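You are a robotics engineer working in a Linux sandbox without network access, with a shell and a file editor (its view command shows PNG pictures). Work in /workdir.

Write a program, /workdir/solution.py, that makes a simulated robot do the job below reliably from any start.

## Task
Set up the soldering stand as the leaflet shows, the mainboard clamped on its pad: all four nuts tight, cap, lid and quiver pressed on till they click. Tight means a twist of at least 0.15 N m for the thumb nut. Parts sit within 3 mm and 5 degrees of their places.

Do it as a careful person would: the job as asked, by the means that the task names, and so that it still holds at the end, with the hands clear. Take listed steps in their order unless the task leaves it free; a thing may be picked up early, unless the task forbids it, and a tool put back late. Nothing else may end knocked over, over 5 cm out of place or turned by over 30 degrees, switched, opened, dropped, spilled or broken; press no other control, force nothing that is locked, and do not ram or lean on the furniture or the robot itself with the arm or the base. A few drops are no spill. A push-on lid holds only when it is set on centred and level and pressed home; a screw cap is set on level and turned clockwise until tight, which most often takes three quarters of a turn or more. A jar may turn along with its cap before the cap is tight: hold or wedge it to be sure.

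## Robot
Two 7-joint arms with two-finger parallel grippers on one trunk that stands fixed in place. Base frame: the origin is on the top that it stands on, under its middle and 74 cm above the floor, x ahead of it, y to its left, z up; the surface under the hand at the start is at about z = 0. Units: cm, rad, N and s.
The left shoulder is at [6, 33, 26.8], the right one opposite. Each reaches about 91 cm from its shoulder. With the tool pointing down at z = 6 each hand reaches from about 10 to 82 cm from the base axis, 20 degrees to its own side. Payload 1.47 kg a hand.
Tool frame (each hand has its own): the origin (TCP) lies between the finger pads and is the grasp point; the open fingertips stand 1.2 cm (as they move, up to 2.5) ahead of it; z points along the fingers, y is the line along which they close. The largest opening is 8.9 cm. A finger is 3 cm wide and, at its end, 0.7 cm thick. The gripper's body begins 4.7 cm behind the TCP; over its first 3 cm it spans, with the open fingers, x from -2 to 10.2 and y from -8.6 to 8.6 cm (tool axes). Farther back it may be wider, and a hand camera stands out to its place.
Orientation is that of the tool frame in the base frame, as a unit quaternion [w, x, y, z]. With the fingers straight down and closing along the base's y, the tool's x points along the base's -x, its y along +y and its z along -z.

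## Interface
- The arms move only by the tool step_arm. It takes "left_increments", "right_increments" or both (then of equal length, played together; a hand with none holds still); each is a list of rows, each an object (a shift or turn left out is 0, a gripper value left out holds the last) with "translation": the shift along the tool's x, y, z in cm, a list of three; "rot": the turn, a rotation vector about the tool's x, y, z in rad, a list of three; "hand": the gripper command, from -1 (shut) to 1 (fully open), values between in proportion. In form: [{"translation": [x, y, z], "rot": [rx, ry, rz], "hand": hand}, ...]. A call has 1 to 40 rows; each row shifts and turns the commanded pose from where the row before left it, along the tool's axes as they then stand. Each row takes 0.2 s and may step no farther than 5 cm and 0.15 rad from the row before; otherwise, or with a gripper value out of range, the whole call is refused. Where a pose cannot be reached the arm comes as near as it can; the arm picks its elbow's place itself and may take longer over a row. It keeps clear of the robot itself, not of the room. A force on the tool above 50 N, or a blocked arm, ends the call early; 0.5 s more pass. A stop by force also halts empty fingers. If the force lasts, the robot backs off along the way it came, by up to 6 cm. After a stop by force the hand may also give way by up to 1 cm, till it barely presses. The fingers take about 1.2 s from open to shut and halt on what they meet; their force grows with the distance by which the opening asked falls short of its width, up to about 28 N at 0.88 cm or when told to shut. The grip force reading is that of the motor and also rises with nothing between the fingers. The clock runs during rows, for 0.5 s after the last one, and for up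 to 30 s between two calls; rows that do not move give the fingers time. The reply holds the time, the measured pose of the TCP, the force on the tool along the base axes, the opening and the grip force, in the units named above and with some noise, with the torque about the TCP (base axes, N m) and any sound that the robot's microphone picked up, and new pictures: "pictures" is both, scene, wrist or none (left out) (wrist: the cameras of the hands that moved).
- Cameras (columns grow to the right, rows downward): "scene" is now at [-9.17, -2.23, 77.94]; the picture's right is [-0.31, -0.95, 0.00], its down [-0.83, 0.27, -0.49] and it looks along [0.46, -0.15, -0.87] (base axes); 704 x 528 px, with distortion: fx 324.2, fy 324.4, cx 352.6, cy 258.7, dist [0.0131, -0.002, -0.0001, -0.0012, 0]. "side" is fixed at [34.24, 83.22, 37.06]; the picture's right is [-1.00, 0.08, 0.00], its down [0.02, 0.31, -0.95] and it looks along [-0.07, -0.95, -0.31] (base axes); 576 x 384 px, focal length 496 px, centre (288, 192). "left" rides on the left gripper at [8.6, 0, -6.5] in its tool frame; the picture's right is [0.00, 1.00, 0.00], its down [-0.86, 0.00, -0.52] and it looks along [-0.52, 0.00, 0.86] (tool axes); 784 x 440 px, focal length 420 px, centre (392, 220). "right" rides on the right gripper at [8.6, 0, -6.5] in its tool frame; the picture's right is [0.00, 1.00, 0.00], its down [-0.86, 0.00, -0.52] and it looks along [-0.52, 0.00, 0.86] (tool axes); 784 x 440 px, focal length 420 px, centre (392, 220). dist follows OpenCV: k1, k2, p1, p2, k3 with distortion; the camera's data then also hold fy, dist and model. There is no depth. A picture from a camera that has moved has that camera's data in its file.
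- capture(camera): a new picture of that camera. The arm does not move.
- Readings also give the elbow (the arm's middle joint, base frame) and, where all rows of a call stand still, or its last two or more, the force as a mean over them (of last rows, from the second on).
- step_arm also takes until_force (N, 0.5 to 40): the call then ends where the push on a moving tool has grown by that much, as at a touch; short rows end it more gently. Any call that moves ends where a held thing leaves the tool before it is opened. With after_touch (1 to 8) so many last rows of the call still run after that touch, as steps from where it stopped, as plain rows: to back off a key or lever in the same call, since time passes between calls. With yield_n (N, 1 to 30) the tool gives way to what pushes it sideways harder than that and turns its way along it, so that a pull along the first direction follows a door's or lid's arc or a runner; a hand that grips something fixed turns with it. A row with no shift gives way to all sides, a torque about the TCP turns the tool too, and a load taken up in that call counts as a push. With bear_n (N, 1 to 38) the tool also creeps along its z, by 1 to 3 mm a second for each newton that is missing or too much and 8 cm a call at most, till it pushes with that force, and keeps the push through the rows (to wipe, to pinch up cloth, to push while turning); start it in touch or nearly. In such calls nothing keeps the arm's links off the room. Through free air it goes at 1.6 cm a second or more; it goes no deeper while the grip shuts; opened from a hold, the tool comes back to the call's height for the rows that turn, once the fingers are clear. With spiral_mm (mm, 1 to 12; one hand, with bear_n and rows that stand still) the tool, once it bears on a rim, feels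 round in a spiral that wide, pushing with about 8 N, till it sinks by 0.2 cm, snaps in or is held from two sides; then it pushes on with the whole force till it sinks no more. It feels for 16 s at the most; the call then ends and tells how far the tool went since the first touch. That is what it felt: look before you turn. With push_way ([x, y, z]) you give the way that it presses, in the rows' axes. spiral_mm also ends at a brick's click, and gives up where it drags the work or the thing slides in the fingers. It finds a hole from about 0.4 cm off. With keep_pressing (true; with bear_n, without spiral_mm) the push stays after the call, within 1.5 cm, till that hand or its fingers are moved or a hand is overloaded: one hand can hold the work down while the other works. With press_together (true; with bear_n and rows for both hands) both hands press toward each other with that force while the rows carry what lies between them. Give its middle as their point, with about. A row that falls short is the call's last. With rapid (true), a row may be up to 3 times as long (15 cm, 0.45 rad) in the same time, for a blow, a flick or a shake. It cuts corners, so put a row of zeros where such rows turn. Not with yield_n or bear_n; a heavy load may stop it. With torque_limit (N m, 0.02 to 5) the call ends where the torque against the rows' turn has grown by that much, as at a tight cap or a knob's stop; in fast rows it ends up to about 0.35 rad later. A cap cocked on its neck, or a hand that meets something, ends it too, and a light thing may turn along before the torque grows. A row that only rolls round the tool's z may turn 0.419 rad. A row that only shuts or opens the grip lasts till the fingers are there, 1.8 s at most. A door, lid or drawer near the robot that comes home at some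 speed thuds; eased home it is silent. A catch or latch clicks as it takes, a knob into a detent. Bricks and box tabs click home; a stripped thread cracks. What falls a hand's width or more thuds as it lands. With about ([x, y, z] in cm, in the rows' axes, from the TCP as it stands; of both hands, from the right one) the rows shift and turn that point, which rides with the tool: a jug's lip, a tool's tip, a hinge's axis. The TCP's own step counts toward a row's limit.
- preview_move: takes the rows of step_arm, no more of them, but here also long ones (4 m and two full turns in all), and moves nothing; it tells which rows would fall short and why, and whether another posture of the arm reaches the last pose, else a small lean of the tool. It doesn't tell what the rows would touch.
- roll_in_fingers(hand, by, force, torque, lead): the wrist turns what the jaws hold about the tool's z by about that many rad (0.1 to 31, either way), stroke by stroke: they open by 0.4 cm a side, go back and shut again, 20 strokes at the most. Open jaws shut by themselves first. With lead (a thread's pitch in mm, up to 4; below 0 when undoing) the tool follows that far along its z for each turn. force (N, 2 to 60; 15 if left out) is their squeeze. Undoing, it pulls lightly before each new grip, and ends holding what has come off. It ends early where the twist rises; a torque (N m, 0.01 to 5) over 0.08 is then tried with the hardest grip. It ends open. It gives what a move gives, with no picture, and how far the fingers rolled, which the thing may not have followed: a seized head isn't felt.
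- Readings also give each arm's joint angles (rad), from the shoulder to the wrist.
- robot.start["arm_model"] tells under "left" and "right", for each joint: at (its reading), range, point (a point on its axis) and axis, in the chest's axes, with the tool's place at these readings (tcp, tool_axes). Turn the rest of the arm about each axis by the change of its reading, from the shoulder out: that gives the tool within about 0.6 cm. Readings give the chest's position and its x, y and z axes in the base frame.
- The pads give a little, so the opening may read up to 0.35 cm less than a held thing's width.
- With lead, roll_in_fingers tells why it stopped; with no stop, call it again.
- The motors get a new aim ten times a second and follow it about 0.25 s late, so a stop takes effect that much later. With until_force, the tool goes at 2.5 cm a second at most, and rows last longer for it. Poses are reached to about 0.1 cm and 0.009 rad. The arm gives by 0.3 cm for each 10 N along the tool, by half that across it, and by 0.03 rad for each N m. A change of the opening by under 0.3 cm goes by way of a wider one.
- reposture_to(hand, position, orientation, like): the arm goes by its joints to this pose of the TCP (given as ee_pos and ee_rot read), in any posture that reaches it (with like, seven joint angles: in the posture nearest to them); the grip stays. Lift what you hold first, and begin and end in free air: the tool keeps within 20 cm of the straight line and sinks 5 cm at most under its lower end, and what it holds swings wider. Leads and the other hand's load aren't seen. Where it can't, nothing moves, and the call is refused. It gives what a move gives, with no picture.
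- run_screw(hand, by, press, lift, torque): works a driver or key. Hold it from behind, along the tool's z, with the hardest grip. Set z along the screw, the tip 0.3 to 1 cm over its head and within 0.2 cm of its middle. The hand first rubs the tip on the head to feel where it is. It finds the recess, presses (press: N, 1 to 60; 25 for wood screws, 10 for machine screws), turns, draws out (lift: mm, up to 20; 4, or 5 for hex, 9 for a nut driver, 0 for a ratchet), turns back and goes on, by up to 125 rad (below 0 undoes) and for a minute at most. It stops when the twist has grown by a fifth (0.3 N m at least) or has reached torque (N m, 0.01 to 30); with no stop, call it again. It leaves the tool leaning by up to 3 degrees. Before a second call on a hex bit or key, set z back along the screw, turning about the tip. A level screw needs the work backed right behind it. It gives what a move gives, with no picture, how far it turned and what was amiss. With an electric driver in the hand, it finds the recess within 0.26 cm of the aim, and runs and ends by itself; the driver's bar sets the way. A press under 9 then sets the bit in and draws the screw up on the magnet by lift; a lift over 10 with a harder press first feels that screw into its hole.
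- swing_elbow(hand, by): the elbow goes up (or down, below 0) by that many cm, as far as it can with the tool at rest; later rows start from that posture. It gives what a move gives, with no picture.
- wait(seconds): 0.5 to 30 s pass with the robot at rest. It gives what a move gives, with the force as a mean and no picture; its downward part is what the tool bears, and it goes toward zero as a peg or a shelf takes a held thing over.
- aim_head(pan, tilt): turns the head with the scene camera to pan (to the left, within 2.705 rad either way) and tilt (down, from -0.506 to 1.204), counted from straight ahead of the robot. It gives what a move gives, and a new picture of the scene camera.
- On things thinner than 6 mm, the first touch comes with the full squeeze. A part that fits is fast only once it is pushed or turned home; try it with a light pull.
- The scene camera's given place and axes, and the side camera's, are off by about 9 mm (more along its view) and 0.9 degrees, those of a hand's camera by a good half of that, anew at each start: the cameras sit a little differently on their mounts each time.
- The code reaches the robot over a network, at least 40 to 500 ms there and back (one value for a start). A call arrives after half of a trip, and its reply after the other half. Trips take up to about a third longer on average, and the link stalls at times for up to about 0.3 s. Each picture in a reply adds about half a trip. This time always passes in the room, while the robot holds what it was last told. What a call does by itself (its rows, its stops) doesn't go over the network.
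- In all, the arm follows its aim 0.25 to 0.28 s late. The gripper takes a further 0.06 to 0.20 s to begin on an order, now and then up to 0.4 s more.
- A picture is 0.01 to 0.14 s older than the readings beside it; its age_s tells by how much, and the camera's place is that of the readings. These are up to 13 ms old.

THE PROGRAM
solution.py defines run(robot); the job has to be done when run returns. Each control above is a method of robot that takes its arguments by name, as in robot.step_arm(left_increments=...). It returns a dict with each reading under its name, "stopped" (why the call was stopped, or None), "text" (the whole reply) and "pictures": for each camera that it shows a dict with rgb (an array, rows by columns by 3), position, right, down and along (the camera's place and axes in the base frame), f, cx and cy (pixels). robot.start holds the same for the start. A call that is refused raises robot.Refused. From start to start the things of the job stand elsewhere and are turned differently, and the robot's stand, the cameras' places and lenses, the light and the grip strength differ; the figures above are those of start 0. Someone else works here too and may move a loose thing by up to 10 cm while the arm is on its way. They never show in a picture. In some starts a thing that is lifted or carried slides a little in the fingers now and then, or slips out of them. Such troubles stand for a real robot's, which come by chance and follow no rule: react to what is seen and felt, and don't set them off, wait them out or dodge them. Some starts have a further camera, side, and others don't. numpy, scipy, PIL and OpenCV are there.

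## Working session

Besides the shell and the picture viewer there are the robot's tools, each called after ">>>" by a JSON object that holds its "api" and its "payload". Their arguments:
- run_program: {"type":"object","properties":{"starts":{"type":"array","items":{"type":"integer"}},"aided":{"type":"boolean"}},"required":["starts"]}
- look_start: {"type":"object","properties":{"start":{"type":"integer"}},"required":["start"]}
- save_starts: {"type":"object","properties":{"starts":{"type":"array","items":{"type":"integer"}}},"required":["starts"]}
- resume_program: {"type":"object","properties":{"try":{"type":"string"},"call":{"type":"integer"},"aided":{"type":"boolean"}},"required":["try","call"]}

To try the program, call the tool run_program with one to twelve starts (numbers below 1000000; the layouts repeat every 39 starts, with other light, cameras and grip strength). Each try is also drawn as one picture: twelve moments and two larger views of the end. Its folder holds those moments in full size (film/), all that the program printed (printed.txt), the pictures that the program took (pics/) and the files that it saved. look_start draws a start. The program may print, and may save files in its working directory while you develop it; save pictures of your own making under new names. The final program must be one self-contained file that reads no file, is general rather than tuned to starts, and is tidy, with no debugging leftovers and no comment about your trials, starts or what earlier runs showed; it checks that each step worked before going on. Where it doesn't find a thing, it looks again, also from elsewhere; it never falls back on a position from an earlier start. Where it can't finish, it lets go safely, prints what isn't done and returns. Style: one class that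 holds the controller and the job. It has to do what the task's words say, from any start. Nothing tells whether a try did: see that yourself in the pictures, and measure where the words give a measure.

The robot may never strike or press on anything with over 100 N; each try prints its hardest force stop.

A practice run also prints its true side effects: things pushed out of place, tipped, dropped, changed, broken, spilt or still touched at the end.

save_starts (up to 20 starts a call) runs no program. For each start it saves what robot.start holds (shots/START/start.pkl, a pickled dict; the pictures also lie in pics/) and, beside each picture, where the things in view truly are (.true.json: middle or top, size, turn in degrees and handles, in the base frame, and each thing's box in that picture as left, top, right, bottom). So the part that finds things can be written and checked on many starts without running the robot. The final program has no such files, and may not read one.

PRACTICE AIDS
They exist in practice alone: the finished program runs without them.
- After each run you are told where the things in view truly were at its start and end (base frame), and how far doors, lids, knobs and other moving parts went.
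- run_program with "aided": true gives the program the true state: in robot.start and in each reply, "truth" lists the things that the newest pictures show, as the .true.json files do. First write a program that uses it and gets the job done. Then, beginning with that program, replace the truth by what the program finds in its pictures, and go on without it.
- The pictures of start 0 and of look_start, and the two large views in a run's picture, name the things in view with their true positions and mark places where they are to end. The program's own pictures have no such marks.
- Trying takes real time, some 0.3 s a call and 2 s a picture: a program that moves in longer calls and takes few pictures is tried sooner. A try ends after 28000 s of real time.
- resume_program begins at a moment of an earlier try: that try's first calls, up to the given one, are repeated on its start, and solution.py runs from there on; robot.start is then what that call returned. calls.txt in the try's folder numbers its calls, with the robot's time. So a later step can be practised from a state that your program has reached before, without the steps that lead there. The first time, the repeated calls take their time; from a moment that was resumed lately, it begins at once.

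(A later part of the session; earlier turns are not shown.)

```bash
cd /workdir && cat src/60_handle.py src/90_dev.py mk.sh build.sh ex5.py ex4.py; cat tools/vis.py
```

```text
    # ------------------------------------------------------- taking and putting

    def follow(self, thing, view):
        """Refit a resting thing's place and turn on one picture; tells whether it shows there."""
        kind = thing.kind
        weights = np.array([0, 0, 1e3 if kind is BASE else 1e5, 1e7, 1e7, 0])
        nudges = [(0.3 * x, 0.3 * y, 0, 0) for x, y in ((1, 0), (-1, 0), (0, 1), (0, -1))]
        pose, met = self.refit(kind, view, self.others(thing), (thing.pose, np.eye(4), weights), nudges)
        self.note("follow", kind.name, (pose - thing.pose)[:3, 3].round(3), round(yaw_of(pose @ inverse(thing.pose)), 4), round(met, 2))
        if met > 0.42:
            thing.pose = pose
        return met > 0.42

    def follow_hold(self, thing, plan, view, fresh=False):
        """Refit how a part sits between the fingers: freshly gripped it is still at the height where it lay."""
        kind, expected = thing.kind, view.tool @ inverse(plan.hold)
        if fresh:
            weights = np.array([1e2, 2e3, 1e5, 1e5, 2e4, 1e3])
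            nudges = [(0, y, 0, turn) for y in (0, 0.2, -0.2) for turn in (0, 0.06, -0.06) if kind.fold]
            nudges += [(0.3, 0, 0, 0), (-0.3, 0, 0, 0)]
        else:
            weights = np.array([3e3, 2e3, 3e3, 1e5, 2e4, 1e3])
            nudges = [(0, 0, 0.35, 0), (0.35, 0, 0, 0), (-0.35, 0, 0, 0), (0, 0, 0.7, 0)]
        pose, met = self.refit(kind, view, NOTHING, (expected, view.tool, weights), nudges)
        change = inverse(view.tool) @ pose @ inverse(expected) @ view.tool
        self.note("hold", kind.name, carry(inverse(view.tool) @ pose, kind.middle).round(2), 'change', (carry(inverse(view.tool) @ pose, kind.middle) - carry(inverse(plan.hold), kind.middle)).round(3), turn_of(change).round(3), round(met, 2))
        if met > 0.35:
            plan.hold = inverse(pose) @ view.tool
        thing.pose = view.tool @ inverse(plan.hold)
        return met > 0.35

    def holding(self, plan):
        return plan.width - 0.6 < self.width(plan.arm) < plan.width + 0.35

    def lower(self, arm, pose, force=3.0, stride=0.12):
        """Go gently to a pose, or till something is touched; gives what is left of the way."""
        self.move(arm, pose, stride, until_force=force)
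        return pose[:3, 3] - self.pose(arm)[:3, 3]

    def let_go(self, arm, width, way=UP, distance=HOVER):
        self.grip(arm, width)
        self.load[arm] = np.zeros((0, 3))
        self.move(arm, shifted(self.pose(arm), way * distance), 1.0, pictures="wrist")

    def take(self, thing, plan):
        """Grip a part as planned and lift it; tells whether it is in the hand."""
        arm, thing.pose = plan.arm, plan.start
        pick = thing.pose @ plan.hold
        way = unit(UP - pick[:3, 1] * pick[2, 1])
        if not self.travel(arm, shifted(pick, way * HOVER), pick):
            return False
        self.grip(arm, plan.opening, pictures="wrist")
        if not self.follow(thing, self.look(arm)):
            return False
        pick = thing.pose @ plan.hold
        self.move(arm, shifted(pick, way * 1.6), 0.5, until_force=4.0)
        if self.now["stopped"] or np.linalg.norm(self.lower(arm, pick)) > 0.35:
            self.shunned.append((arm, pick))
            self.let_go(arm, plan.opening, way)
            return False
        self.grip(arm, 0.0, pictures="wrist")
        view = self.look(arm)
        if not self.holding(plan):
            self.let_go(arm, plan.opening, way)
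            return False
        hand = inverse(view.tool) @ thing.pose
        plan.hold = inverse(shifted(hand, (0, -carry(hand, UP * self.gripped_height(plan))[1], 0)))
        self.follow_hold(thing, plan, view, fresh=True)
        plan.pick = self.pose(arm)
        self.load[arm] = carry(inverse(plan.hold), thing.kind.hull[::7])
        self.move(arm, shifted(self.pose(arm), way * HOVER), 0.8)
        return self.holding(plan)

    @staticmethod
    def gripped_height(plan):
        return carry(plan.hold, UP * fingertip(plan.width))[2]

    def line_up(self, thing, plan):
        """Bring a held part close over its seat, by sight; gives the tool's pose at the seat, or None."""
        arm, end = plan.arm, inverse(self.base.pose) @ plan.end
        view = self.look(arm)
        self.follow_hold(thing, plan, view)
        if not self.follow(self.base, view):
            return None
        plan.end = self.base.pose @ end
        put, way = plan.end @ plan.hold, self.seat_pose(plan.seat)[:3, 2]
        self.move(arm, shifted(put, way * (plan.seat.entry + 0.9)), 0.3)
        for height in (0.6, 0.3):
            self.note("over", (self.pose(arm) - put)[:3, 3].round(3))
            self.aim = {}
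            self.move(arm, shifted(put, way * (plan.seat.entry + height)), 0.15)
        self.note("over", (self.pose(arm) - put)[:3, 3].round(3))
        return put

    def sink(self, arm, way, distance, force, stride=0.12):
        """Go gently against a way for some distance, or till the hand meets a force."""
        self.aim = {}
        self.move(arm, shifted(self.pose(arm), -way * distance), stride, until_force=force)

    def feel_in(self, arm, way, force, radius):
        self.play(arm, [{}] * 3, bear_n=force, spiral_mm=radius, push_way=(-way @ self.pose(arm)[:3, :3]).tolist())

    def fit_in(self, thing, plan):
        """Carry a held part to its seat, put it in and fasten it."""
        arm, seat = plan.arm, plan.seat
        put, way = plan.end @ plan.hold, self.seat_pose(seat)[:3, 2]
        if not self.travel(arm, shifted(put, way * (seat.entry + 1.5)), put, pictures="wrist") or not self.holding(plan):
            return False
        put = self.line_up(thing, plan)
        if put is None:
            return False

        def left():
            self.note("   left", (self.pose(arm) - put)[:3, 3].round(3), self.now[arm + "_wrist_force"], str(self.now["stopped"])[26:80])
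            return (self.pose(arm) - put)[:3, 3] @ way

        self.sink(arm, way, seat.entry + 0.6, 3.0)
        if left() > max(seat.drop + 0.12, seat.entry - (0.85 if thing.kind is REEL else 0.4)):
            self.feel_in(arm, way, 8.0, 3.5)
            self.note("spiral")
        if left() > seat.drop + 0.12 and seat.fix is None:
            self.sink(arm, way, left() + 0.3, 10.0)
            left()
        if seat.fix == "screw":
            self.look(arm)
            for by in (6.3, 12.6, 31.0, 31.0):
                self.order("roll_in_fingers", hand=arm, by=by, force=15.0, torque=0.2, lead=1.0)
                self.note("rolled", by, (self.pose(arm) - put)[:3, 3].round(3), self.now["stopped"], {k: v for k, v in self.now.items() if not k.startswith(('left_', 'right_', 'chest', 'head', 'text'))})
                self.look(arm)
                if 'twist' in _TEXTS[-2] or 'tight' in _TEXTS[-2]:
                    break
        if seat.fix == "click":
            for force in (12.0, 20.0, 30.0):
                self.sink(arm, way, 1.6, force, 0.08)
                left()
                self.note("pressed", force, {k: v for k, v in self.now.items() if not k.startswith(('left_', 'right_', 'chest', 'head', 'text', 'stopped'))})
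                self.follow_hold(thing, plan, self.look(arm))
                if any('click' in reply for reply in _TEXTS[-2:]):
                    break
        if thing.kind is IRON:
            self.skyline = 19.5
        self.let_go(arm, plan.width + 0.8, way if thing.kind is not IRON else -self.pose(arm)[:3, 2])
        thing.pose, thing.seat = plan.end, seat
        self.follow(thing, self.look(arm))
        return True

    def set_down(self, thing, plan, put):
        """Carry a held part to a pose of the tool at which it stands on the bench, and leave it there."""
        if not self.travel(plan.arm, shifted(put, UP * 1.2), put) or not self.holding(plan):
            return False
        self.lower(plan.arm, shifted(put, UP * -0.2), 2.0)
        thing.pose = self.pose(plan.arm) @ inverse(plan.hold)
        self.let_go(plan.arm, plan.width + 0.8)
        return True

    # ------------------------------------------------------------------ the job

    def prepare(self):
        """Get to know the room, the cameras and where everything lies."""
        for arm in ARMS:
            self.park(arm)
        self.measure_room()
        views = self.sweep()
        self.map_mat(views)
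        self.things = self.find(BASE, views, NOTHING, 1)
        self.base = self.things[0]
        for arm in ARMS:
            self.calibrate(arm)
        self.take_stock(views)

    def fill(self, seat):
        """Bring a part into a seat; tells whether that worked."""
        for _ in range(4):
            thing = self.seek(seat.kind)
            if thing is None:
                return False
            plan = self.plan_direct(thing, seat) or self.plan_detour(thing, seat)
            if plan is None:
                continue
            self.note("plan", seat.kind.name, plan.arm, 'direct' if plan.seat else 'detour', round(plan.cost, 2), inverse(plan.hold)[:3, 3].round(2), round(np.degrees(np.pi - tilt_of(plan.hold))))
            if self.take(thing, plan):
                if plan.seat is None:
                    self.set_down(thing, plan, plan.end @ plan.hold)
                elif self.fit_in(thing, plan):
                    return True
                if self.holding(plan):
                    self.set_down(thing, plan, plan.pick)
        return False

    def note(self, *a):
        print(round(self.now['t'], 1), f'#{_N[0]}', *a, flush=True)


import json as _json, sys as _sys, pickle as _pickle, base64 as _b64, zlib as _zlib
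_LOG = []
_N = [0]
_TEXTS = []
_look = SolderingStand.look
def _dev_look(self, arm):
    view = _look(self, arm)
    _LOG.append(dict(arm=arm, width=self.width(arm), position=list(map(float, self.now['pictures'][arm]['position'])), t=self.now['t'], call=_N[0],
                     tag=getattr(self, 'tag', ''), caller=_sys._getframe(1).f_code.co_name))
    _json.dump(_LOG, open('looks.json', 'w'))
    return view
SolderingStand.look = _dev_look
_order = SolderingStand.order
def _stack():
    import traceback
    return [f.name for f in traceback.extract_stack()][::-1]
def _dev_order(self, control, **k):
    r = _order(self, control, **k)
    _N[0] += 1; _TEXTS.append(r['text'])
    arm = k.get('hand') or ('left' if 'left_increments' in k else 'right')
    rows = k.get(arm + '_increments', [])
    who = '<'.join(n for n in _stack() if n not in ('play', 'move', '_dev_order', '_stack', '<genexpr>', '<listcomp>', '_dev_look'))[:28]
    opts = {a: b for a, b in k.items() if a not in ('left_increments', 'right_increments', 'position', 'orientation', 'like', 'hand', 'push_way', 'pictures')}
    extra = [l for l in r['text'].split('\n') if not l.startswith(('t:', 'left_', 'right_', 'chest', 'head pan', 'stopped in', 'left joints', 'right joints'))]
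    with open('log.txt', 'a') as f:
        f.write(f"#{_N[0]} t{r['t']:.1f} {control} {arm[0]} n{len(rows)} {who} {opts} -> {np.round(self.pose(arm)[:3, 3], 2).tolist()} F{r[arm + '_wrist_force']} w{r[arm + '_width']} g{r[arm + '_gripper_force']} | {str(r['stopped']).split('; the commanded')[0].replace('stopped in ', '').replace('the force on the tool changed by as much as was asked', 'TOUCH')} | {' / '.join(extra)[:600]}\n")
    return r
SolderingStand.order = _dev_order
_KEEP = ('mat', 'mount', 'tint', 'trays', 'racks', 'offset', 'calibrated', 'skyline', 'shunned', 'level')
def _dump(s, name):
    _pickle.dump(dict({k: getattr(s, k) for k in _KEEP}, room=s.room.__dict__, call=_N[0],
                      things=[dict(t.__dict__, kind=t.kind.name, seat=None if t.seat is None else [x is t.seat for x in SEATS].index(True)) for t in s.things]), open(name, 'wb'))
def _restore(s, st):
    for k in _KEEP: setattr(s, k, st.get(k, 0.07))
    s.room = SimpleNamespace(**st['room']); _N[0] = st['call']
    s.things = [SimpleNamespace(**dict(t, kind={k.name: k for k in KINDS}[t['kind']], seat=None if t['seat'] is None else SEATS[t['seat']])) for t in st['things']]
    s.base = s.things[0]
np.set_printoptions(suppress=True, linewidth=200)
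def _which(robot, starts):
    return min(starts, key=lambda n: np.abs(np.subtract(starts[n], robot.start['left_ee_pos'] + robot.start['right_ee_pos'])).sum())
#!/bin/bash
# mk.sh tail [state.pkl] [python line] : dev build, maybe with an embedded state
cd /workdir; cat src/90_dev.py $1 > /tmp/tail.py
if [ -n "$2" ]; then python3 -c "
import sys,zlib,base64,pickle
b=open('$2','rb').read();print('STATE=',base64.b64encode(zlib.compress(b)),file=open('/tmp/tail.py','a'));print('resume at call',pickle.loads(b)['call'])"; fi
echo "$3" >> /tmp/tail.py; ./build.sh /tmp/tail.py; python3 -c "import solution"
#!/bin/bash
# build.sh [tail file] : solution.py from src/
cd /workdir; cat src/[0-8]*.py ${1:-src/90_dev.py} > solution.py
def stiction(s):
    arm='left';p0=hand_down(s.base.pose[:3,3]+(0,1,9),-.7);s.travel(arm,p0)
    def rec(tag):
        e=s.pose(arm)@inverse(s.aim[arm]);print(tag,(s.aim[arm]-p0)[:3,3].round(2),'err',(s.pose(arm)-s.aim[arm])[:3,3].round(2),(turn_of(e)*1000).round().astype(int),(1000*(s.joints(arm)-q0)).round().astype(int))
    q0=s.joints(arm);rec('start')
    for ax in np.eye(3):
        for k in [*range(1,8),*range(6,-1,-1)]:
            s.move(arm,shifted(p0,ax*.05*k));rec('step')
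    rng=np.random.default_rng(1)
    for trial in range(6):
        p=shifted(p0,rng.normal(size=3)*1.5);s.move(arm,p);rec('plain')
        pts=[(.35*(1-k/10)*np.array([np.cos(2.1*k),np.sin(2.1*k),0])) for k in range(11)];rows=[];prev=np.zeros(3)
        for q in pts: rows.append({'translation':((q-prev)@p[:3,:3]).tolist()});prev=q
        s.play(arm,rows);rec('  dither')
        s.order('wait',seconds=1.5);rec('  wait')
        for k in range(3): s.move(arm,shifted(p,(0,0,-.3*(k+1))),.1);rec('  down')
def run(robot):
    s=SolderingStand(robot);n=_which(robot,STARTS)
    try:
        s.prepare()
        if n==2: stiction(s)
        for k in {1:range(12),0:range(12,20),3:range(12,20),2:(2,3,6,8,9)}[n]:
            seat=SEATS[k];_dump(s,f'state{k}.pkl'); s.tag=f'{k} {seat.kind.name}'; s.note('=====',s.tag)
            if not s.fill(seat): s.note('FAILED'); break
        _dump(s,f'state{k+1}.pkl')
        s.views_on(s.middle(s.base),distance=30.)
        for a in ARMS: s.park(a)
    finally: print(' '*3000)
def run(robot):
    s=SolderingStand(robot)
    try:
        if 'STATE' in globals(): _restore(s,_pickle.loads(_zlib.decompress(_b64.b64decode(STATE))))
        else: s.prepare()
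        for k,seat in enumerate(SEATS):
            if any(t.seat is seat for t in s.things): continue
            _dump(s,f'state{k}.pkl'); s.tag=f'{k} {seat.kind.name}'; s.note('=====',s.tag)
            if not s.fill(seat): s.note('FAILED'); break
            if k>=globals().get('LAST',99): break
        _dump(s,f'state{k+1}.pkl')
        for a in ARMS: s.park(a)
    finally: print(' '*3000)
import sys,time; sys.path.insert(0,'/workdir/tools'); sys.path.insert(0,'/workdir')
from geo import load,mont,glob,json
from solution import *
np.set_printoptions(suppress=True,linewidth=160,precision=2)
def stand(n):
    return SolderingStand(SimpleNamespace(start=load(f'/workdir/shots/{n%39}/start.pkl')))
def draw(s,view,kind,pose,size=220,r=None,g=1.3,txt='',hidden=NOTHING):
    c=carry(pose,kind.middle);eye=s.camera(view)[:3,3];u=s.pixels(view,c);r=r or kind.size*1.15+.6
    k=size/(2*r*420/np.linalg.norm(c-eye));A=np.array([[k,0,size/2-k*u[0]],[0,k,size/2-k*u[1]]])
    im=cv2.warpAffine(cv2.convertScaleAbs(view.image[...,::-1],alpha=g),A,(size,size),flags=cv2.INTER_CUBIC)
    m=s.match(kind,pose,view,hidden,0.)
    if m:
        for p in s.pixels(view,carry(pose,m.points))@A[:,:2].T+A[:,2]: cv2.circle(im,(int(p[0]*8),int(p[1]*8)),7,(255,0,255),-1,cv2.LINE_AA,3)
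    cv2.putText(im,txt,(2,12),0,.4,(0,255,255),1)
    return im
def classmap(s,view):
    cols=dict(mat=(60,90,60),white=(230,230,230),grey=(255,200,120),slate=(120,120,120),black=(200,0,200),red=(0,0,255),orange=(0,120,255),gold=(0,180,220),yellow=(0,255,255),blue=(255,80,0),green=(0,255,0))
    out=np.zeros(view.image.shape,np.uint8)
    for p,c in cols.items(): out[s.likeness(view.colours,p)>.5]=c
    return out
def survey(n):
    s=stand(n);sv=load(sorted(glob.glob(f'/workdir/runs/*_start{n}/survey.pkl'))[-1]);s.room=SimpleNamespace(**sv['room'])
    return s,[s.view_of(w['arm'],w['pic'],8.88) for w in sv['views']]
import os
KIND={k.name:k for k in KINDS}
import solution
def looks(s,d):
    L=json.load(open(d+'/looks.json'));P=[f for f in sorted(glob.glob(d+'/pics/*.json')) if 'scene' not in f and 'side' not in f and 'true' not in f];C=[json.load(open(f)) for f in P]
    def view(i):
        l=L[i];k=min(range(len(P)),key=lambda k:np.abs(np.subtract(C[k]['position'],l['position'])).sum()+1e-4*abs(k-i));c=dict(C[k]);c['rgb']=cv2.imread(P[k][:-5]+'.png')[...,::-1].copy()
        v=s.view_of(l['arm'],c,l['width']);v.log=l;v.file=P[k][:-5]+'.png';return v
    return L,view
def replay(run,state='state0.pkl'):
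    d=glob.glob(f'/workdir/runs/{run}*')[0];s=stand(int(d.split('start')[-1]));solution._restore(s,load(state if '/' in state else f'{d}/{state}'))
    return s,*looks(s,d)
def plane(s,v,pose,hx,hy,z,k=20,g=1.3):
    X,Y=np.meshgrid(np.arange(-hx,hx,1/k),np.arange(hy,-hy,-1/k));P=carry(pose,np.stack([X,Y,X*0+z],-1))
    return cv2.convertScaleAbs(cv2.remap(v.image[...,::-1].copy(),*np.float32(np.moveaxis(s.pixels(v,P),-1,0)),cv2.INTER_CUBIC),alpha=g)
def overlay(s,v,items,g=1.5):
    im=cv2.convertScaleAbs(v.image[...,::-1],alpha=g)
    for kind,pose,hidden in items:
        m=s.match(kind,pose,v,hidden,0.)
        if m:
            for p,q in zip(s.pixels(v,carry(pose,m.points)),m.weight**.5/(1+(m.miss/1.2)**4)): cv2.circle(im,(int(p[0]*8),int(p[1]*8)),9,(0,255,0) if q>.5 else (0,0,255),-1,cv2.LINE_AA,3)
    return im
```

```bash
cd /workdir && grep -v '^\S* \S*     ' runs/011_start1/printed.txt | cut -c1-200 | head -60; tail -22 runs/011_start1/log.txt | cut -c1-260
```

```text
56.6 #31 refused it found no way there; nothing moved
59.0 #33 calibration [np.float64(0.89), np.float64(0.88), np.float64(0.85), np.float64(0.89)]
59.0 #33 left mount [-0.51 -0.61  0.26] [-0.0047  0.0045  0.0005] base [33.434 -2.049  0.081] [ 0.0004 -0.0022 -1.5707] 0.87
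93.9 #52 calibration [np.float64(0.79), np.float64(0.75), np.float64(0.83), np.float64(0.78), np.float64(0.8), np.float64(0.86)]
93.9 #52 right mount [-0.21  0.01 -0.43] [-0.0036 -0.0034 -0.0045] base [33.343 -2.047  0.063] [ 0.0023 -0.0029 -1.5717] 0.79
93.9 #52 ===== 0 pad
123.5 #58 locate pad [27.7  42.83  0.07] 0 0.92
123.5 #58 plan pad left direct 0.1 [0.  0.  2.4] 0
130.0 #62 follow pad [-0.015  0.006 -0.   ] -0.0012 0.87
137.4 #65 hold pad [ 0.06 -0.    2.2 ] change [-0.023 -0.001  0.001] [-0.    -0.005  0.005] 0.82
147.6 #70 hold pad [0.06 0.   2.21] change [-0.004  0.003  0.008] [ 0.    -0.001 -0.002] 0.84
147.6 #70 follow base [ 0.083 -0.013  0.011] 0.0018 0.83
148.8 #71 over [-0.14   0.063  1.148]
150.0 #72 over [ 0.08  -0.027  0.958]
151.3 #73 over [-0.1   -0.057  0.458]
152.8 #74    left [-0.02  -0.037  0.198] [-0.8, 0.9, -0.6] d): the force on the tool changed by as much as was as
170.0 #75 spiral
170.0 #75    left [-0.04   0.133 -0.052] [-5.4, -3.7, 8.9] 
173.2 #77 follow pad [-0.023  0.015 -0.001] -0.0037 0.83
173.2 #77 ===== 1 mainboard
186.5 #83 locate mainboard [27.68 20.66  1.56] 1 0.81
186.5 #83 plan mainboard left detour 0.83 [-0.    0.    2.05] 0
196.2 #86 follow mainboard [ 0.011 -0.024  0.001] -0.0009 0.75
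219.0 #97 locate mainboard [29.58 20.8   1.33] 4 0.67
233.5 #101 locate mainboard [29.74 20.82  1.34] 10 0.81
247.8 #105 locate mainboard [29.75 20.82  1.38] 10 0.81
247.8 #105 FAILED
#89 t204.1 step_arm l n1 grip<take<fill<run<<module>< {} -> [27.74, 20.52, 4.13] F[-0.9, 0.4, 8.7] w0.0 g15.4 | None | 
#90 t206.7 step_arm l n1 grip<let_go<take<fill<run<<m {} -> [27.64, 20.58, 4.1] F[0.0, 0.3, 0.0] w5.72 g0.0 | None | 
#91 t208.4 step_arm l n5 let_go<take<fill<run<<module {} -> [27.71, 20.67, 8.87] F[1.0, -0.1, 0.6] w5.72 g0.0 | None | 
#92 t209.6 step_arm l n2 rise<views_from<views_on<loc {} -> [27.64, 20.61, 14.07] F[0.1, 0.3, 0.3] w5.72 g0.1 | None | 
#93 t211.1 step_arm l n1 grip<views_from<views_on<loc {} -> [27.66, 20.61, 14.07] F[0.7, -1.0, 0.0] w8.9 g0.1 | None | 
#94 t212.2 reposture_to l n0 swing<travel<views_from<view {} -> [27.96, 21.71, 13.95] F[0.5, 0.1, -0.5] w8.9 g0.0 | None | 
#95 t213.0 step_arm l n1 travel<views_from<views_on<l {} -> [27.9, 21.72, 13.48] F[0.0, -0.4, -0.2] w8.9 g0.1 | None | 
#96 t218.1 reposture_to l n0 swing<travel<views_from<view {} -> [26.91, 19.89, 14.04] F[-0.4, 0.0, 0.7] w8.9 g0.0 | None | 
#97 t219.0 step_arm l n1 travel<views_from<views_on<l {} -> [26.91, 19.89, 13.52] F[0.6, -0.2, -0.5] w8.9 g0.0 | None | 
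#98 t226.6 reposture_to l n0 swing<travel<views_from<view {} -> [29.8, 21.91, 13.98] F[-0.2, 0.1, 0.1] w8.9 g0.0 | None | 
#99 t227.5 step_arm l n1 travel<views_from<views_on<l {} -> [29.7, 21.97, 13.15] F[-0.6, -0.3, -0.2] w8.9 g0.1 | None | 
#100 t232.6 reposture_to l n0 swing<travel<views_from<view {} -> [28.88, 19.91, 13.96] F[0.1, 0.4, -0.3] w8.9 g0.0 | None | 
#101 t233.5 step_arm l n1 travel<views_from<views_on<l {} -> [28.71, 20.11, 13.15] F[-0.7, -0.4, 0.1] w8.9 g0.0 | None | 
#102 t240.9 reposture_to l n0 swing<travel<views_from<view {} -> [29.99, 21.93, 13.97] F[-0.5, 0.5, -0.4] w8.9 g0.0 | None | 
#103 t241.8 step_arm l n1 travel<views_from<views_on<l {} -> [29.8, 21.86, 13.24] F[0.0, 0.5, 0.6] w8.9 g0.0 | None | 
#104 t246.9 reposture_to l n0 swing<travel<views_from<view {} -> [29.03, 20.0, 13.98] F[0.2, -0.6, -0.1] w8.9 g0.0 | None | 
#105 t247.8 step_arm l n1 travel<views_from<views_on<l {} -> [28.91, 19.94, 13.23] F[-1.2, 0.4, -1.1] w8.9 g0.1 | None | 
#106 t255.2 reposture_to l n0 swing<travel<views_from<view {} -> [36.47, 2.38, 20.66] F[0.4, 0.0, -0.9] w8.9 g0.1 | None | 
#107 t256.1 step_arm l n1 look<views_from<views_on<run {} -> [36.48, 2.39, 20.67] F[-0.3, 0.0, -0.7] w8.9 g0.0 | None | 
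#108 t261.1 reposture_to l n0 swing<travel<views_from<view {} -> [28.51, -4.01, 20.7] F[-0.1, -1.1, -0.3] w8.9 g0.0 | None | 
#109 t261.9 step_arm l n1 look<views_from<views_on<run {} -> [28.51, -4.0, 20.7] F[0.1, -0.4, 0.6] w8.9 g0.2 | None | 
#110 t264.0 reposture_to l n0 swing<park<run<<module><_run {} -> [32.17, 32.93, 51.38] F[-0.3, -0.2, 0.0] w8.9 g0.1 | None | 
```

```bash
cd /workdir && cat runs/011_start0/printed.txt | cut -c1-260 | sed -n '/=====/,$p' | grep -v '^\s*$' | head -190
```

```text
102.0 #54 ===== 12 tin
137.8 #58 locate tin [ 26.29 -40.16   0.57] 3 0.75
137.8 #58 plan tin right direct 0.26 [0.   0.   3.06] 0
143.5 #61 follow tin [-0.19   0.088 -0.   ] -0.0 0.6
150.8 #64 hold tin [-0.01  0.    2.22] change [-0.     0.002  0.   ] [ 0.    -0.001  0.   ] 0.55
158.1 #68 hold tin [0.   0.02 2.23] change [0.011 0.023 0.006] [ 0.   -0.01  0.  ] 0.61
158.1 #68 follow base [ 0.034 -0.005  0.041] 0.0007 0.67
159.5 #69 over [-0.08  -0.025  1.385]
160.9 #70 over [0.02  0.015 1.045]
162.0 #71 over [ 0.03  -0.015  0.705]
164.0 #72    left [0.07  0.065 0.365] [0.5, -0.3, -0.2] nd): the force on the tool changed by as much as was a
173.3 #73 spiral
173.3 #73    left [-0.17  -0.235 -0.055] [0.6, 0.5, -0.4] nd): it sank and bears again, or is held from two side
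176.3 #75 follow tin [-0.092 -0.053  0.   ] 0.0 0.59
176.3 #75 ===== 13 reel
189.9 #81 locate reel [ 45.35 -37.18   0.6 ] 1 0.88
189.9 #81 plan reel right direct 0.01 [0.   0.   2.51] 0
195.6 #84 follow reel [-0.078  0.031  0.   ] -0.0 0.81
203.5 #87 hold reel [-0.   -0.01  0.07] change [ 0.052 -0.014 -0.001] [ 0.    -0.024 -0.   ] 0.72
210.0 #91 hold reel [ 0.01 -0.01  0.05] change [ 0.01   0.002 -0.019] [-0.001 -0.013 -0.   ] 0.83
210.0 #91 follow base [-0.041  0.008  0.001] 0.0006 0.79
211.6 #92 over [ 0.024 -0.084  4.53 ]
212.7 #93 over [0.024 0.046 4.38 ]
214.1 #94 over [-0.036 -0.024  3.87 ]
216.9 #95    left [0.084 0.096 3.01 ] [0.9, 0.4, -1.9] and): the force on the tool changed by as much as was 
236.2 #96 spiral
236.2 #96    left [-0.256 -0.114 -0.11 ] [2.6, -0.2, 6.6] 
239.8 #98 follow reel [-0.116  0.017  0.   ] -0.0 0.77
239.8 #98 ===== 14 cap
254.1 #106 locate cap [ 18.96 -41.42   0.06] 1 0.83
254.1 #106 plan cap right direct 1.55 [0.24 0.   3.06] 20
263.9 #110 follow cap [-0.013 -0.011  0.   ] -0.0 0.86
271.1 #113 hold cap [-0.03 -0.01  2.53] change [-0.062 -0.005  0.   ] [-0.     0.008 -0.   ] 0.71
278.9 #117 hold cap [-0.02 -0.01  2.53] change [ 0.007 -0.007  0.   ] [-0.003  0.003  0.001] 0.86
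278.9 #117 follow base [ 0.     0.006 -0.008] -0.0003 0.6
281.3 #118 over [-0.05   0.029  1.671]
282.6 #119 over [ 0.05  -0.131  1.311]
283.9 #120 over [0.02  0.039 0.941]
285.7 #121    left [0.03  0.049 0.651] [-0.3, -0.7, -0.2] nd): the force on the tool changed by as much as was a
294.9 #122 spiral
294.9 #122    left [-0.05  -0.151  0.181] [-1.3, -0.8, 1.9] nd): it sank and bears again, or is held from two side
297.4 #123    left [-0.1   -0.121  0.051] [-0.2, -0.2, 1.0] nd): the force on the tool changed by as much as was a
297.4 #123 pressed 12.0 {'t': 297.4, "right joints allow a turn about the tool's z of": [3.84, -3.142], 'heard': 'snap', 'pictures': {}}
298.3 #124 hold cap [-0.03 -0.02  2.52] change [-0.007 -0.003 -0.014] [-0.001 -0.006  0.   ] 0.84
301.1 #125    left [-0.064 -0.132  0.05 ] [-1.2, -0.4, 1.7] nd): the force on the tool changed by as much as was a
301.1 #125 pressed 20.0 {'t': 301.1, "right joints allow a turn about the tool's z of": [3.84, -3.142], 'pictures': {}}
302.1 #126 hold cap [-0.03 -0.02  2.51] change [-0.005 -0.001 -0.009] [-0.005  0.003  0.002] 0.84
307.4 #127    left [ 0.042 -0.103 -0.229] [0.4, 0.1, -0.5] and): the force on the tool changed by as much as was 
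307.4 #127 pressed 30.0 {'t': 307.4, "right joints allow a turn about the tool's z of": [3.84, -3.142], 'heard': 'pop', 'pictures': {}}
308.4 #128 hold cap [-0.06 -0.    2.49] change [-0.028  0.014 -0.021] [ 0.003  0.004 -0.001] 0.28
311.7 #130 follow cap [-0.103 -0.138  0.   ] -0.0 0.81
311.7 #130 ===== 15 wiper
326.0 #138 locate wiper [ 17.46 -27.2    0.01] 1 0.86
326.0 #138 plan wiper left direct 2.11 [0.87 0.   3.15] 10
341.1 #144 follow wiper [ 0.079  0.049 -0.001] -0.0003 0.81
348.2 #147 hold wiper [0.77 0.01 2.55] change [-0.004  0.009  0.   ] [ 0.    -0.003  0.004] 0.73
357.1 #151 hold wiper [0.77 0.01 2.55] change [-0.004  0.002  0.005] [ 0.    -0.002 -0.009] 0.56
357.1 #151 follow base [ 0.086  0.024 -0.042] -0.0001 0.62
358.8 #152 over [ 0.063 -0.006  1.413]
360.1 #153 over [-0.117 -0.026  0.933]
361.3 #154 over [0.073 0.094 0.713]
362.9 #155    left [0.103 0.024 0.423] [-0.5, -0.8, 0.5] d): the force on the tool changed by as much as was as
380.7 #156 spiral
380.7 #156    left [ 0.013 -0.156 -0.037] [-0.8, 10.5, 10.8] 
384.9 #158 follow wiper [ 0.022 -0.107 -0.001] -0.0123 0.82
384.9 #158 ===== 16 pot
398.7 #164 locate pot [ 17.27 -10.58   0.06] 0 0.91
398.7 #164 plan pot right direct 0.1 [0.   0.   2.98] 0
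408.2 #169 follow pot [-0.075 -0.032  0.   ] 0.0 0.86
415.9 #172 hold pot [-0.07 -0.01  1.05] change [-0.02  -0.006 -0.001] [ 0.    -0.006  0.   ] 0.81
422.6 #176 hold pot [-0.06 -0.01  1.04] change [ 0.013 -0.    -0.011] [ 0.     0.001 -0.   ] 0.86
422.6 #176 follow base [-0.097  0.003  0.069] 0.0011 0.59
423.9 #177 over [-0.078 -0.021  1.455]
425.3 #178 over [ 0.062 -0.001  1.065]
426.4 #179 over [0.062 0.019 0.815]
428.2 #180    left [ 0.022 -0.001  0.445] [-1.4, -1.4, -0.3] nd): the force on the tool changed by as much as was a
436.4 #181 spiral
436.4 #181    left [ 0.022 -0.101 -0.035] [-1.2, 0.1, 1.3] nd): it sank and bears again, or is held from two side
439.5 #183 follow pot [ 0.066 -0.096  0.   ] -0.0 0.9
439.5 #183 ===== 17 lid
452.5 #189 locate lid [ 25.52 -62.24  -0.04] 1 0.75
452.5 #189 plan lid right direct 0.0 [0.   0.   2.45] 0
458.8 #192 follow lid [ 0.033 -0.028 -0.   ] 0.0 0.63
466.6 #195 hold lid [-0.06 -0.01  1.58] change [ 0.012 -0.006  0.   ] [-0.     0.002  0.   ] 0.46
473.8 #199 hold lid [-0.07 -0.01  1.59] change [-0.015 -0.004  0.008] [-0.001  0.002 -0.   ] 0.54
473.8 #199 follow base [ 0.006 -0.001 -0.005] 0.0001 0.62
475.2 #200 over [-0.014  0.043  1.602]
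476.5 #201 over [-0.004  0.063  1.242]
477.6 #202 over [ 0.036 -0.087  1.062]
480.4 #203    left [ 0.086 -0.027  0.162] [-0.4, -0.9, 0.1] and): the force on the tool changed by as much as was 
480.4 #203    left [ 0.086 -0.027  0.162] [-0.4, -0.9, 0.1] and): the force on the tool changed by as much as was 
483.2 #204    left [ 0.056 -0.007  0.022] [0.8, 0.7, 1.3] and): the force on the tool changed by as much as was 
483.2 #204 pressed 12.0 {'t': 483.2, "right joints allow a turn about the tool's z of": [3.142, -3.142], 'heard': 'snap', 'pictures': {}}
484.1 #205 hold lid [-0.1  -0.01  1.58] change [-0.029 -0.002 -0.007] [ 0.     0.005 -0.   ] 0.59
487.5 #206    left [-0.059 -0.006  0.026] [0.1, -0.2, 1.1] and): the force on the tool changed by as much as was 
487.5 #206 pressed 20.0 {'t': 487.5, "right joints allow a turn about the tool's z of": [3.142, -3.142], 'pictures': {}}
488.5 #207 hold lid [-0.12 -0.01  1.58] change [-0.021  0.    -0.005] [ 0.     0.002 -0.   ] 0.58
493.4 #208    left [ 0.304  0.011 -0.736] [-4.9, -1.6, 19.3] 
493.4 #208 pressed 30.0 {'t': 493.4, "right joints allow a turn about the tool's z of": [2.967, -3.142], 'pictures': {}}
494.4 #209 hold lid [-0.1  -0.01  1.59] change [ 0.022 -0.003  0.016] [-0.    -0.007  0.   ] 0.38
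498.1 #211 follow lid [ 0.088 -0.01   0.   ] 0.0 0.64
498.1 #211 ===== 18 quiver
511.4 #217 locate quiver [ 49.1  -47.72   0.65] 0 0.79
511.4 #217 plan quiver right direct 2.59 [1.11 0.   3.32] 20
518.4 #220 follow quiver [-0.116  0.077  0.001] 0.0038 0.67
525.8 #223 hold quiver [ 0.93 -0.01  2.59] change [ 0.045 -0.009 -0.   ] [-0.001  0.001  0.002] 0.66
534.3 #227 hold quiver [ 0.93 -0.01  2.58] change [-0.001 -0.001 -0.006] [-0.     0.001 -0.002] 0.67
534.3 #227 follow base [-0.018 -0.007 -0.049] 0.001 0.6
536.0 #228 over [0.039 0.051 1.643]
537.4 #229 over [-0.001 -0.009  1.153]
538.6 #230 over [ 0.019 -0.029  0.943]
540.6 #231    left [ 0.069 -0.059  0.523] [2.1, 0.0, 1.2] nd): the force on the tool changed by as much as was a
547.2 #232 spiral
547.2 #232    left [-0.241 -0.139 -0.157] [0.8, -0.7, 6.3] nd): the force on the tool passed its limit at 59 N (t
548.4 #233    left [-0.241 -0.129 -0.157] [1.8, -0.7, 3.8] nd): the force on the tool changed by as much as was a
548.4 #233 pressed 12.0 {'t': 548.4, "right joints allow a turn about the tool's z of": [6.283, -1.222], 'stops so far': '1, the hardest at 59 N', 'pictures': {}}
549.4 #234 hold quiver [ 0.93 -0.02  2.58] change [-0.001 -0.009 -0.   ] [-0.001  0.001 -0.012] 0.42
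550.8 #235    left [-0.214 -0.118 -0.147] [-2.5, -1.3, 7.4] nd): the force on the tool changed by as much as was a
550.8 #235 pressed 20.0 {'t': 550.8, "right joints allow a turn about the tool's z of": [6.283, -1.222], 'stops so far': '1, the hardest at 59 N', 'pictures': {}}
551.8 #236 hold quiver [ 0.93 -0.02  2.58] change [-0.    -0.003  0.   ] [-0.     0.001 -0.006] 0.43
553.5 #237    left [-0.215 -0.096 -0.141] [0.4, 0.9, 1.5] nd): the force on the tool changed by as much as was a
553.5 #237 pressed 30.0 {'t': 553.5, "right joints allow a turn about the tool's z of": [6.283, -1.222], 'stops so far': '1, the hardest at 59 N', 'pictures': {}}
554.4 #238 hold quiver [ 0.93 -0.03  2.58] change [ 0.    -0.001  0.001] [-0.     0.001 -0.001] 0.43
558.0 #240 follow quiver [-0.268 -0.122  0.001] -0.0077 0.76
558.0 #240 ===== 19 iron
570.3 #246 locate iron [ 45.43 -52.26   2.09] 90 0.72
570.3 #246 plan iron right direct 2.2 [-11.3    0.     1.52] 90
575.6 #249 follow iron [-0.219 -0.031 -0.   ] -0.0021 0.7
582.9 #252 hold iron [-0.03 -0.    1.64] change [ 0.07  -0.003  0.   ] [ 0.    -0.003 -0.   ] 0.63
586.1 #254 refused it found no way there; nothing moved
611.2 #265 locate iron [ 45.41 -52.27   2.12] 90 0.72
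611.2 #265 plan iron right direct 2.26 [9.79 0.   7.57] 60
619.4 #268 follow iron [-0.267  0.015  0.   ] 0.0005 0.7
626.6 #271 hold iron [ 0.05 -0.01  1.96] change [ 0.019 -0.005 -0.   ] [ 0.     0.001 -0.001] 0.75
633.8 #275 hold iron [ 0.06 -0.01  1.96] change [ 0.005 -0.006  0.002] [ 0.001  0.    -0.002] 0.66
633.8 #275 follow base [0. 0. 0.] 0.0 0.0
657.8 #287 locate iron [ 45.53 -52.19   2.07] 90 0.71
657.8 #287 plan iron right direct 2.26 [9.79 0.   7.57] 60
666.0 #290 follow iron [-0.261  0.028  0.   ] 0.001 0.72
673.2 #293 hold iron [ 0.07 -0.    1.92] change [ 0.01  -0.003 -0.   ] [ 0.     0.001 -0.001] 0.74
680.5 #297 hold iron [ 0.08 -0.02  1.92] change [ 0.006 -0.013  0.003] [ 0.001  0.    -0.002] 0.67
680.5 #297 follow base [0. 0. 0.] 0.0 0.0
705.0 #309 locate iron [ 45.69 -52.17   2.11] 90 0.71
705.0 #309 plan iron right direct 2.27 [9.79 0.   7.57] 60
713.1 #312 follow iron [-0.281  0.014  0.   ] 0.0001 0.74
720.2 #315 hold iron [ 0.1  -0.    1.94] change [ 0.026 -0.004 -0.   ] [-0.     0.001  0.001] 0.77
727.5 #319 hold iron [ 0.11 -0.02  1.94] change [ 0.005 -0.011  0.003] [ 0.003  0.    -0.005] 0.67
727.5 #319 follow base [0. 0. 0.] 0.0 0.0
739.6 #325 FAILED
```

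```bash
cd /workdir && sed -n '84,89p' runs/011_start1/log.txt | cut -c1-300; echo; grep -E '^#(72|73|95|96|12[1-8]|155|156|18[01]|20[3-9]|23[1-8]) ' runs/011_start0/log.txt | cut -c1-420
```

```text
#84 t193.6 reposture_to l n0 swing<travel<take<fill<run<< {} -> [27.78, 20.64, 14.0] F[-0.4, -0.1, -1.2] w8.89 g0.1 | None | 
#85 t194.7 step_arm l n2 travel<take<fill<run<<module {} -> [27.89, 20.66, 7.97] F[0.4, -0.4, 0.0] w8.89 g0.1 | None | 
#86 t196.2 step_arm l n1 grip<take<fill<run<<module>< {} -> [27.86, 20.69, 7.93] F[0.0, 0.3, 0.5] w5.7 g0.1 | None | 
#87 t198.1 step_arm l n6 take<fill<run<<module><_run_ {'until_force': 4.0} -> [27.66, 20.62, 5.28] F[-0.1, 0.9, 0.9] w5.7 g0.1 | None | 
#88 t201.6 step_arm l n14 lower<take<fill<run<<module> {'until_force': 3.0} -> [27.68, 20.58, 3.85] F[0.3, 0.4, -0.8] w5.7 g0.0 | None | 
#89 t204.1 step_arm l n1 grip<take<fill<run<<module>< {} -> [27.74, 20.52, 4.13] F[-0.9, 0.4, 8.7] w0.0 g15.4 | None | 

#72 t164.0 step_arm r n10 sink<fit_in<fill<run<<module {'until_force': 3.0} -> [29.58, -5.96, 4.53] F[0.5, -0.3, -0.2] w3.72 g27.5 | row 6 (right hand): TOUCH | 
#73 t173.3 step_arm r n3 feel_in<fit_in<fill<run<<mod {'bear_n': 8.0, 'spiral_mm': 3.5} -> [29.34, -6.26, 4.11] F[0.6, 0.5, -0.4] w3.72 g27.9 | row 3 (right hand): it sank and bears again, or is held from two sides | the right tool went since the first touch: [-0.24, -0.31, -0.41]
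#95 t216.9 step_arm r n36 sink<fit_in<fill<run<<module {'until_force': 3.0} -> [36.63, -5.89, 6.77] F[0.9, 0.4, -1.9] w5.03 g27.7 | row 10 (right hand): TOUCH | 
#96 t236.2 step_arm r n3 feel_in<fit_in<fill<run<<mod {'bear_n': 8.0, 'spiral_mm': 3.5} -> [36.29, -6.1, 3.65] F[2.6, -0.2, 6.6] w4.87 g23.5 | None | the right tool went since the first touch: [-0.29, -0.14, -0.09]
#121 t285.7 step_arm r n11 sink<fit_in<fill<run<<module {'until_force': 3.0} -> [37.24, -5.28, 7.69] F[-0.3, -0.7, -0.2] w2.57 g27.3 | row 5 (right hand): TOUCH | 
#122 t294.9 step_arm r n3 feel_in<fit_in<fill<run<<mod {'bear_n': 8.0, 'spiral_mm': 3.5} -> [37.16, -5.48, 7.22] F[-1.3, -0.8, 1.9] w2.57 g28.2 | row 3 (right hand): it sank and bears again, or is held from two sides | the right tool went since the first touch: [-0.13, -0.21, -0.36]
#123 t297.4 step_arm r n20 sink<fit_in<fill<run<<module {'until_force': 12.0} -> [37.11, -5.45, 7.09] F[-0.2, -0.2, 1.0] w2.57 g27.9 | row 9 (right hand): TOUCH | heard: snap
#124 t298.3 step_arm r n1 look<fit_in<fill<run<<module {} -> [37.12, -5.46, 7.09] F[-1.3, 2.3, 0.2] w2.57 g28.1 | None | 
#125 t301.1 step_arm r n21 sink<fit_in<fill<run<<module {'until_force': 20.0} -> [37.14, -5.47, 7.09] F[-1.2, -0.4, 1.7] w2.57 g28.2 | row 9 (right hand): TOUCH | 
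#126 t302.1 step_arm r n1 look<fit_in<fill<run<<module {} -> [37.12, -5.48, 7.09] F[-1.8, 1.9, 1.4] w2.57 g28.1 | None | 
#127 t307.4 step_arm r n21 sink<fit_in<fill<run<<module {'until_force': 30.0} -> [37.25, -5.44, 6.81] F[0.4, 0.1, -0.5] w2.57 g28.0 | row 21 (right hand): TOUCH | heard: pop
#128 t308.4 step_arm r n1 look<fit_in<fill<run<<module {} -> [37.2, -5.44, 6.83] F[0.7, 3.3, -1.3] w2.57 g27.7 | None | 
#155 t362.9 step_arm l n9 sink<fit_in<fill<run<<module {'until_force': 3.0} -> [29.51, -23.63, 4.81] F[-0.5, -0.8, 0.5] w3.19 g27.9 | row 5 (left hand): TOUCH | 
#156 t380.7 step_arm l n3 feel_in<fit_in<fill<run<<mod {'bear_n': 8.0, 'spiral_mm': 3.5} -> [29.42, -23.81, 4.35] F[-0.8, 10.5, 10.8] w3.19 g27.6 | None | the left tool went since the first touch: [-0.03, -0.09, 0.01]
#180 t428.2 step_arm r n10 sink<fit_in<fill<run<<module {'until_force': 3.0} -> [36.79, -23.77, 4.64] F[-1.4, -1.4, -0.3] w4.72 g26.7 | row 5 (right hand): TOUCH | 
#181 t436.4 step_arm r n3 feel_in<fit_in<fill<run<<mod {'bear_n': 8.0, 'spiral_mm': 3.5} -> [36.79, -23.87, 4.16] F[-1.2, 0.1, 1.3] w4.72 g27.2 | row 3 (right hand): it sank and bears again, or is held from two sides | the right tool went since the first touch: [-0.03, -0.12, -0.48]
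#203 t480.4 step_arm r n11 sink<fit_in<fill<run<<module {'until_force': 3.0} -> [36.88, -23.79, 5.95] F[-0.4, -0.9, 0.1] w4.99 g27.5 | row 10 (right hand): TOUCH | 
#204 t483.2 step_arm r n20 sink<fit_in<fill<run<<module {'until_force': 12.0} -> [36.85, -23.77, 5.81] F[0.8, 0.7, 1.3] w4.99 g27.6 | row 10 (right hand): TOUCH | heard: snap
#205 t484.1 step_arm r n1 look<fit_in<fill<run<<module {} -> [36.85, -23.77, 5.81] F[0.7, 1.3, 0.1] w4.99 g27.6 | None | 
#206 t487.5 step_arm r n20 sink<fit_in<fill<run<<module {'until_force': 20.0} -> [36.74, -23.77, 5.82] F[0.1, -0.2, 1.1] w4.99 g26.9 | row 12 (right hand): TOUCH | 
#207 t488.5 step_arm r n1 look<fit_in<fill<run<<module {} -> [36.74, -23.77, 5.82] F[0.5, 0.1, 1.3] w4.99 g27.7 | None | 
#208 t493.4 step_arm r n20 sink<fit_in<fill<run<<module {'until_force': 30.0} -> [37.1, -23.75, 5.06] F[-4.9, -1.6, 19.3] w4.99 g27.4 | None | 
#209 t494.4 step_arm r n1 look<fit_in<fill<run<<module {} -> [37.1, -23.74, 5.05] F[-3.9, -1.4, 19.4] w4.99 g27.1 | None | 
#231 t540.6 step_arm r n10 sink<fit_in<fill<run<<module {'until_force': 3.0} -> [36.37, -29.23, 5.13] F[2.1, 0.0, 1.2] w2.77 g28.2 | row 6 (right hand): TOUCH | 
#232 t547.2 step_arm r n3 feel_in<fit_in<fill<run<<mod {'bear_n': 8.0, 'spiral_mm': 3.5} -> [36.06, -29.31, 4.45] F[0.8, -0.7, 6.3] w2.77 g27.7 | row 3 (right hand): the force on the tool passed its limit at 59 N (the readings are from after the stop) | the right tool went since the first touch: [-0.32, -0.06, -0.22] / stops so far: 1, the hardest at 59 N
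#233 t548.4 step_arm r n20 sink<fit_in<fill<run<<module {'until_force': 12.0} -> [36.06, -29.3, 4.45] F[1.8, -0.7, 3.8] w2.77 g27.8 | row 2 (right hand): TOUCH | stops so far: 1, the hardest at 59 N
#234 t549.4 step_arm r n1 look<fit_in<fill<run<<module {} -> [36.05, -29.3, 4.46] F[0.9, -0.7, -0.2] w2.77 g28.6 | None | stops so far: 1, the hardest at 59 N
#235 t550.8 step_arm r n20 sink<fit_in<fill<run<<module {'until_force': 20.0} -> [36.09, -29.29, 4.46] F[-2.5, -1.3, 7.4] w2.77 g27.6 | row 3 (right hand): TOUCH | stops so far: 1, the hardest at 59 N
#236 t551.8 step_arm r n1 look<fit_in<fill<run<<module {} -> [36.09, -29.29, 4.47] F[0.2, -0.6, 0.5] w2.77 g28.0 | None | stops so far: 1, the hardest at 59 N
#237 t553.5 step_arm r n20 sink<fit_in<fill<run<<module {'until_force': 30.0} -> [36.08, -29.27, 4.47] F[0.4, 0.9, 1.5] w2.77 g27.9 | row 4 (right hand): TOUCH | stops so far: 1, the hardest at 59 N
#238 t554.4 step_arm r n1 look<fit_in<fill<run<<module {} -> [36.08, -29.28, 4.47] F[-3.9, 0.8, 6.6] w2.77 g28.0 | None | stops so far: 1, the hardest at 59 N
```

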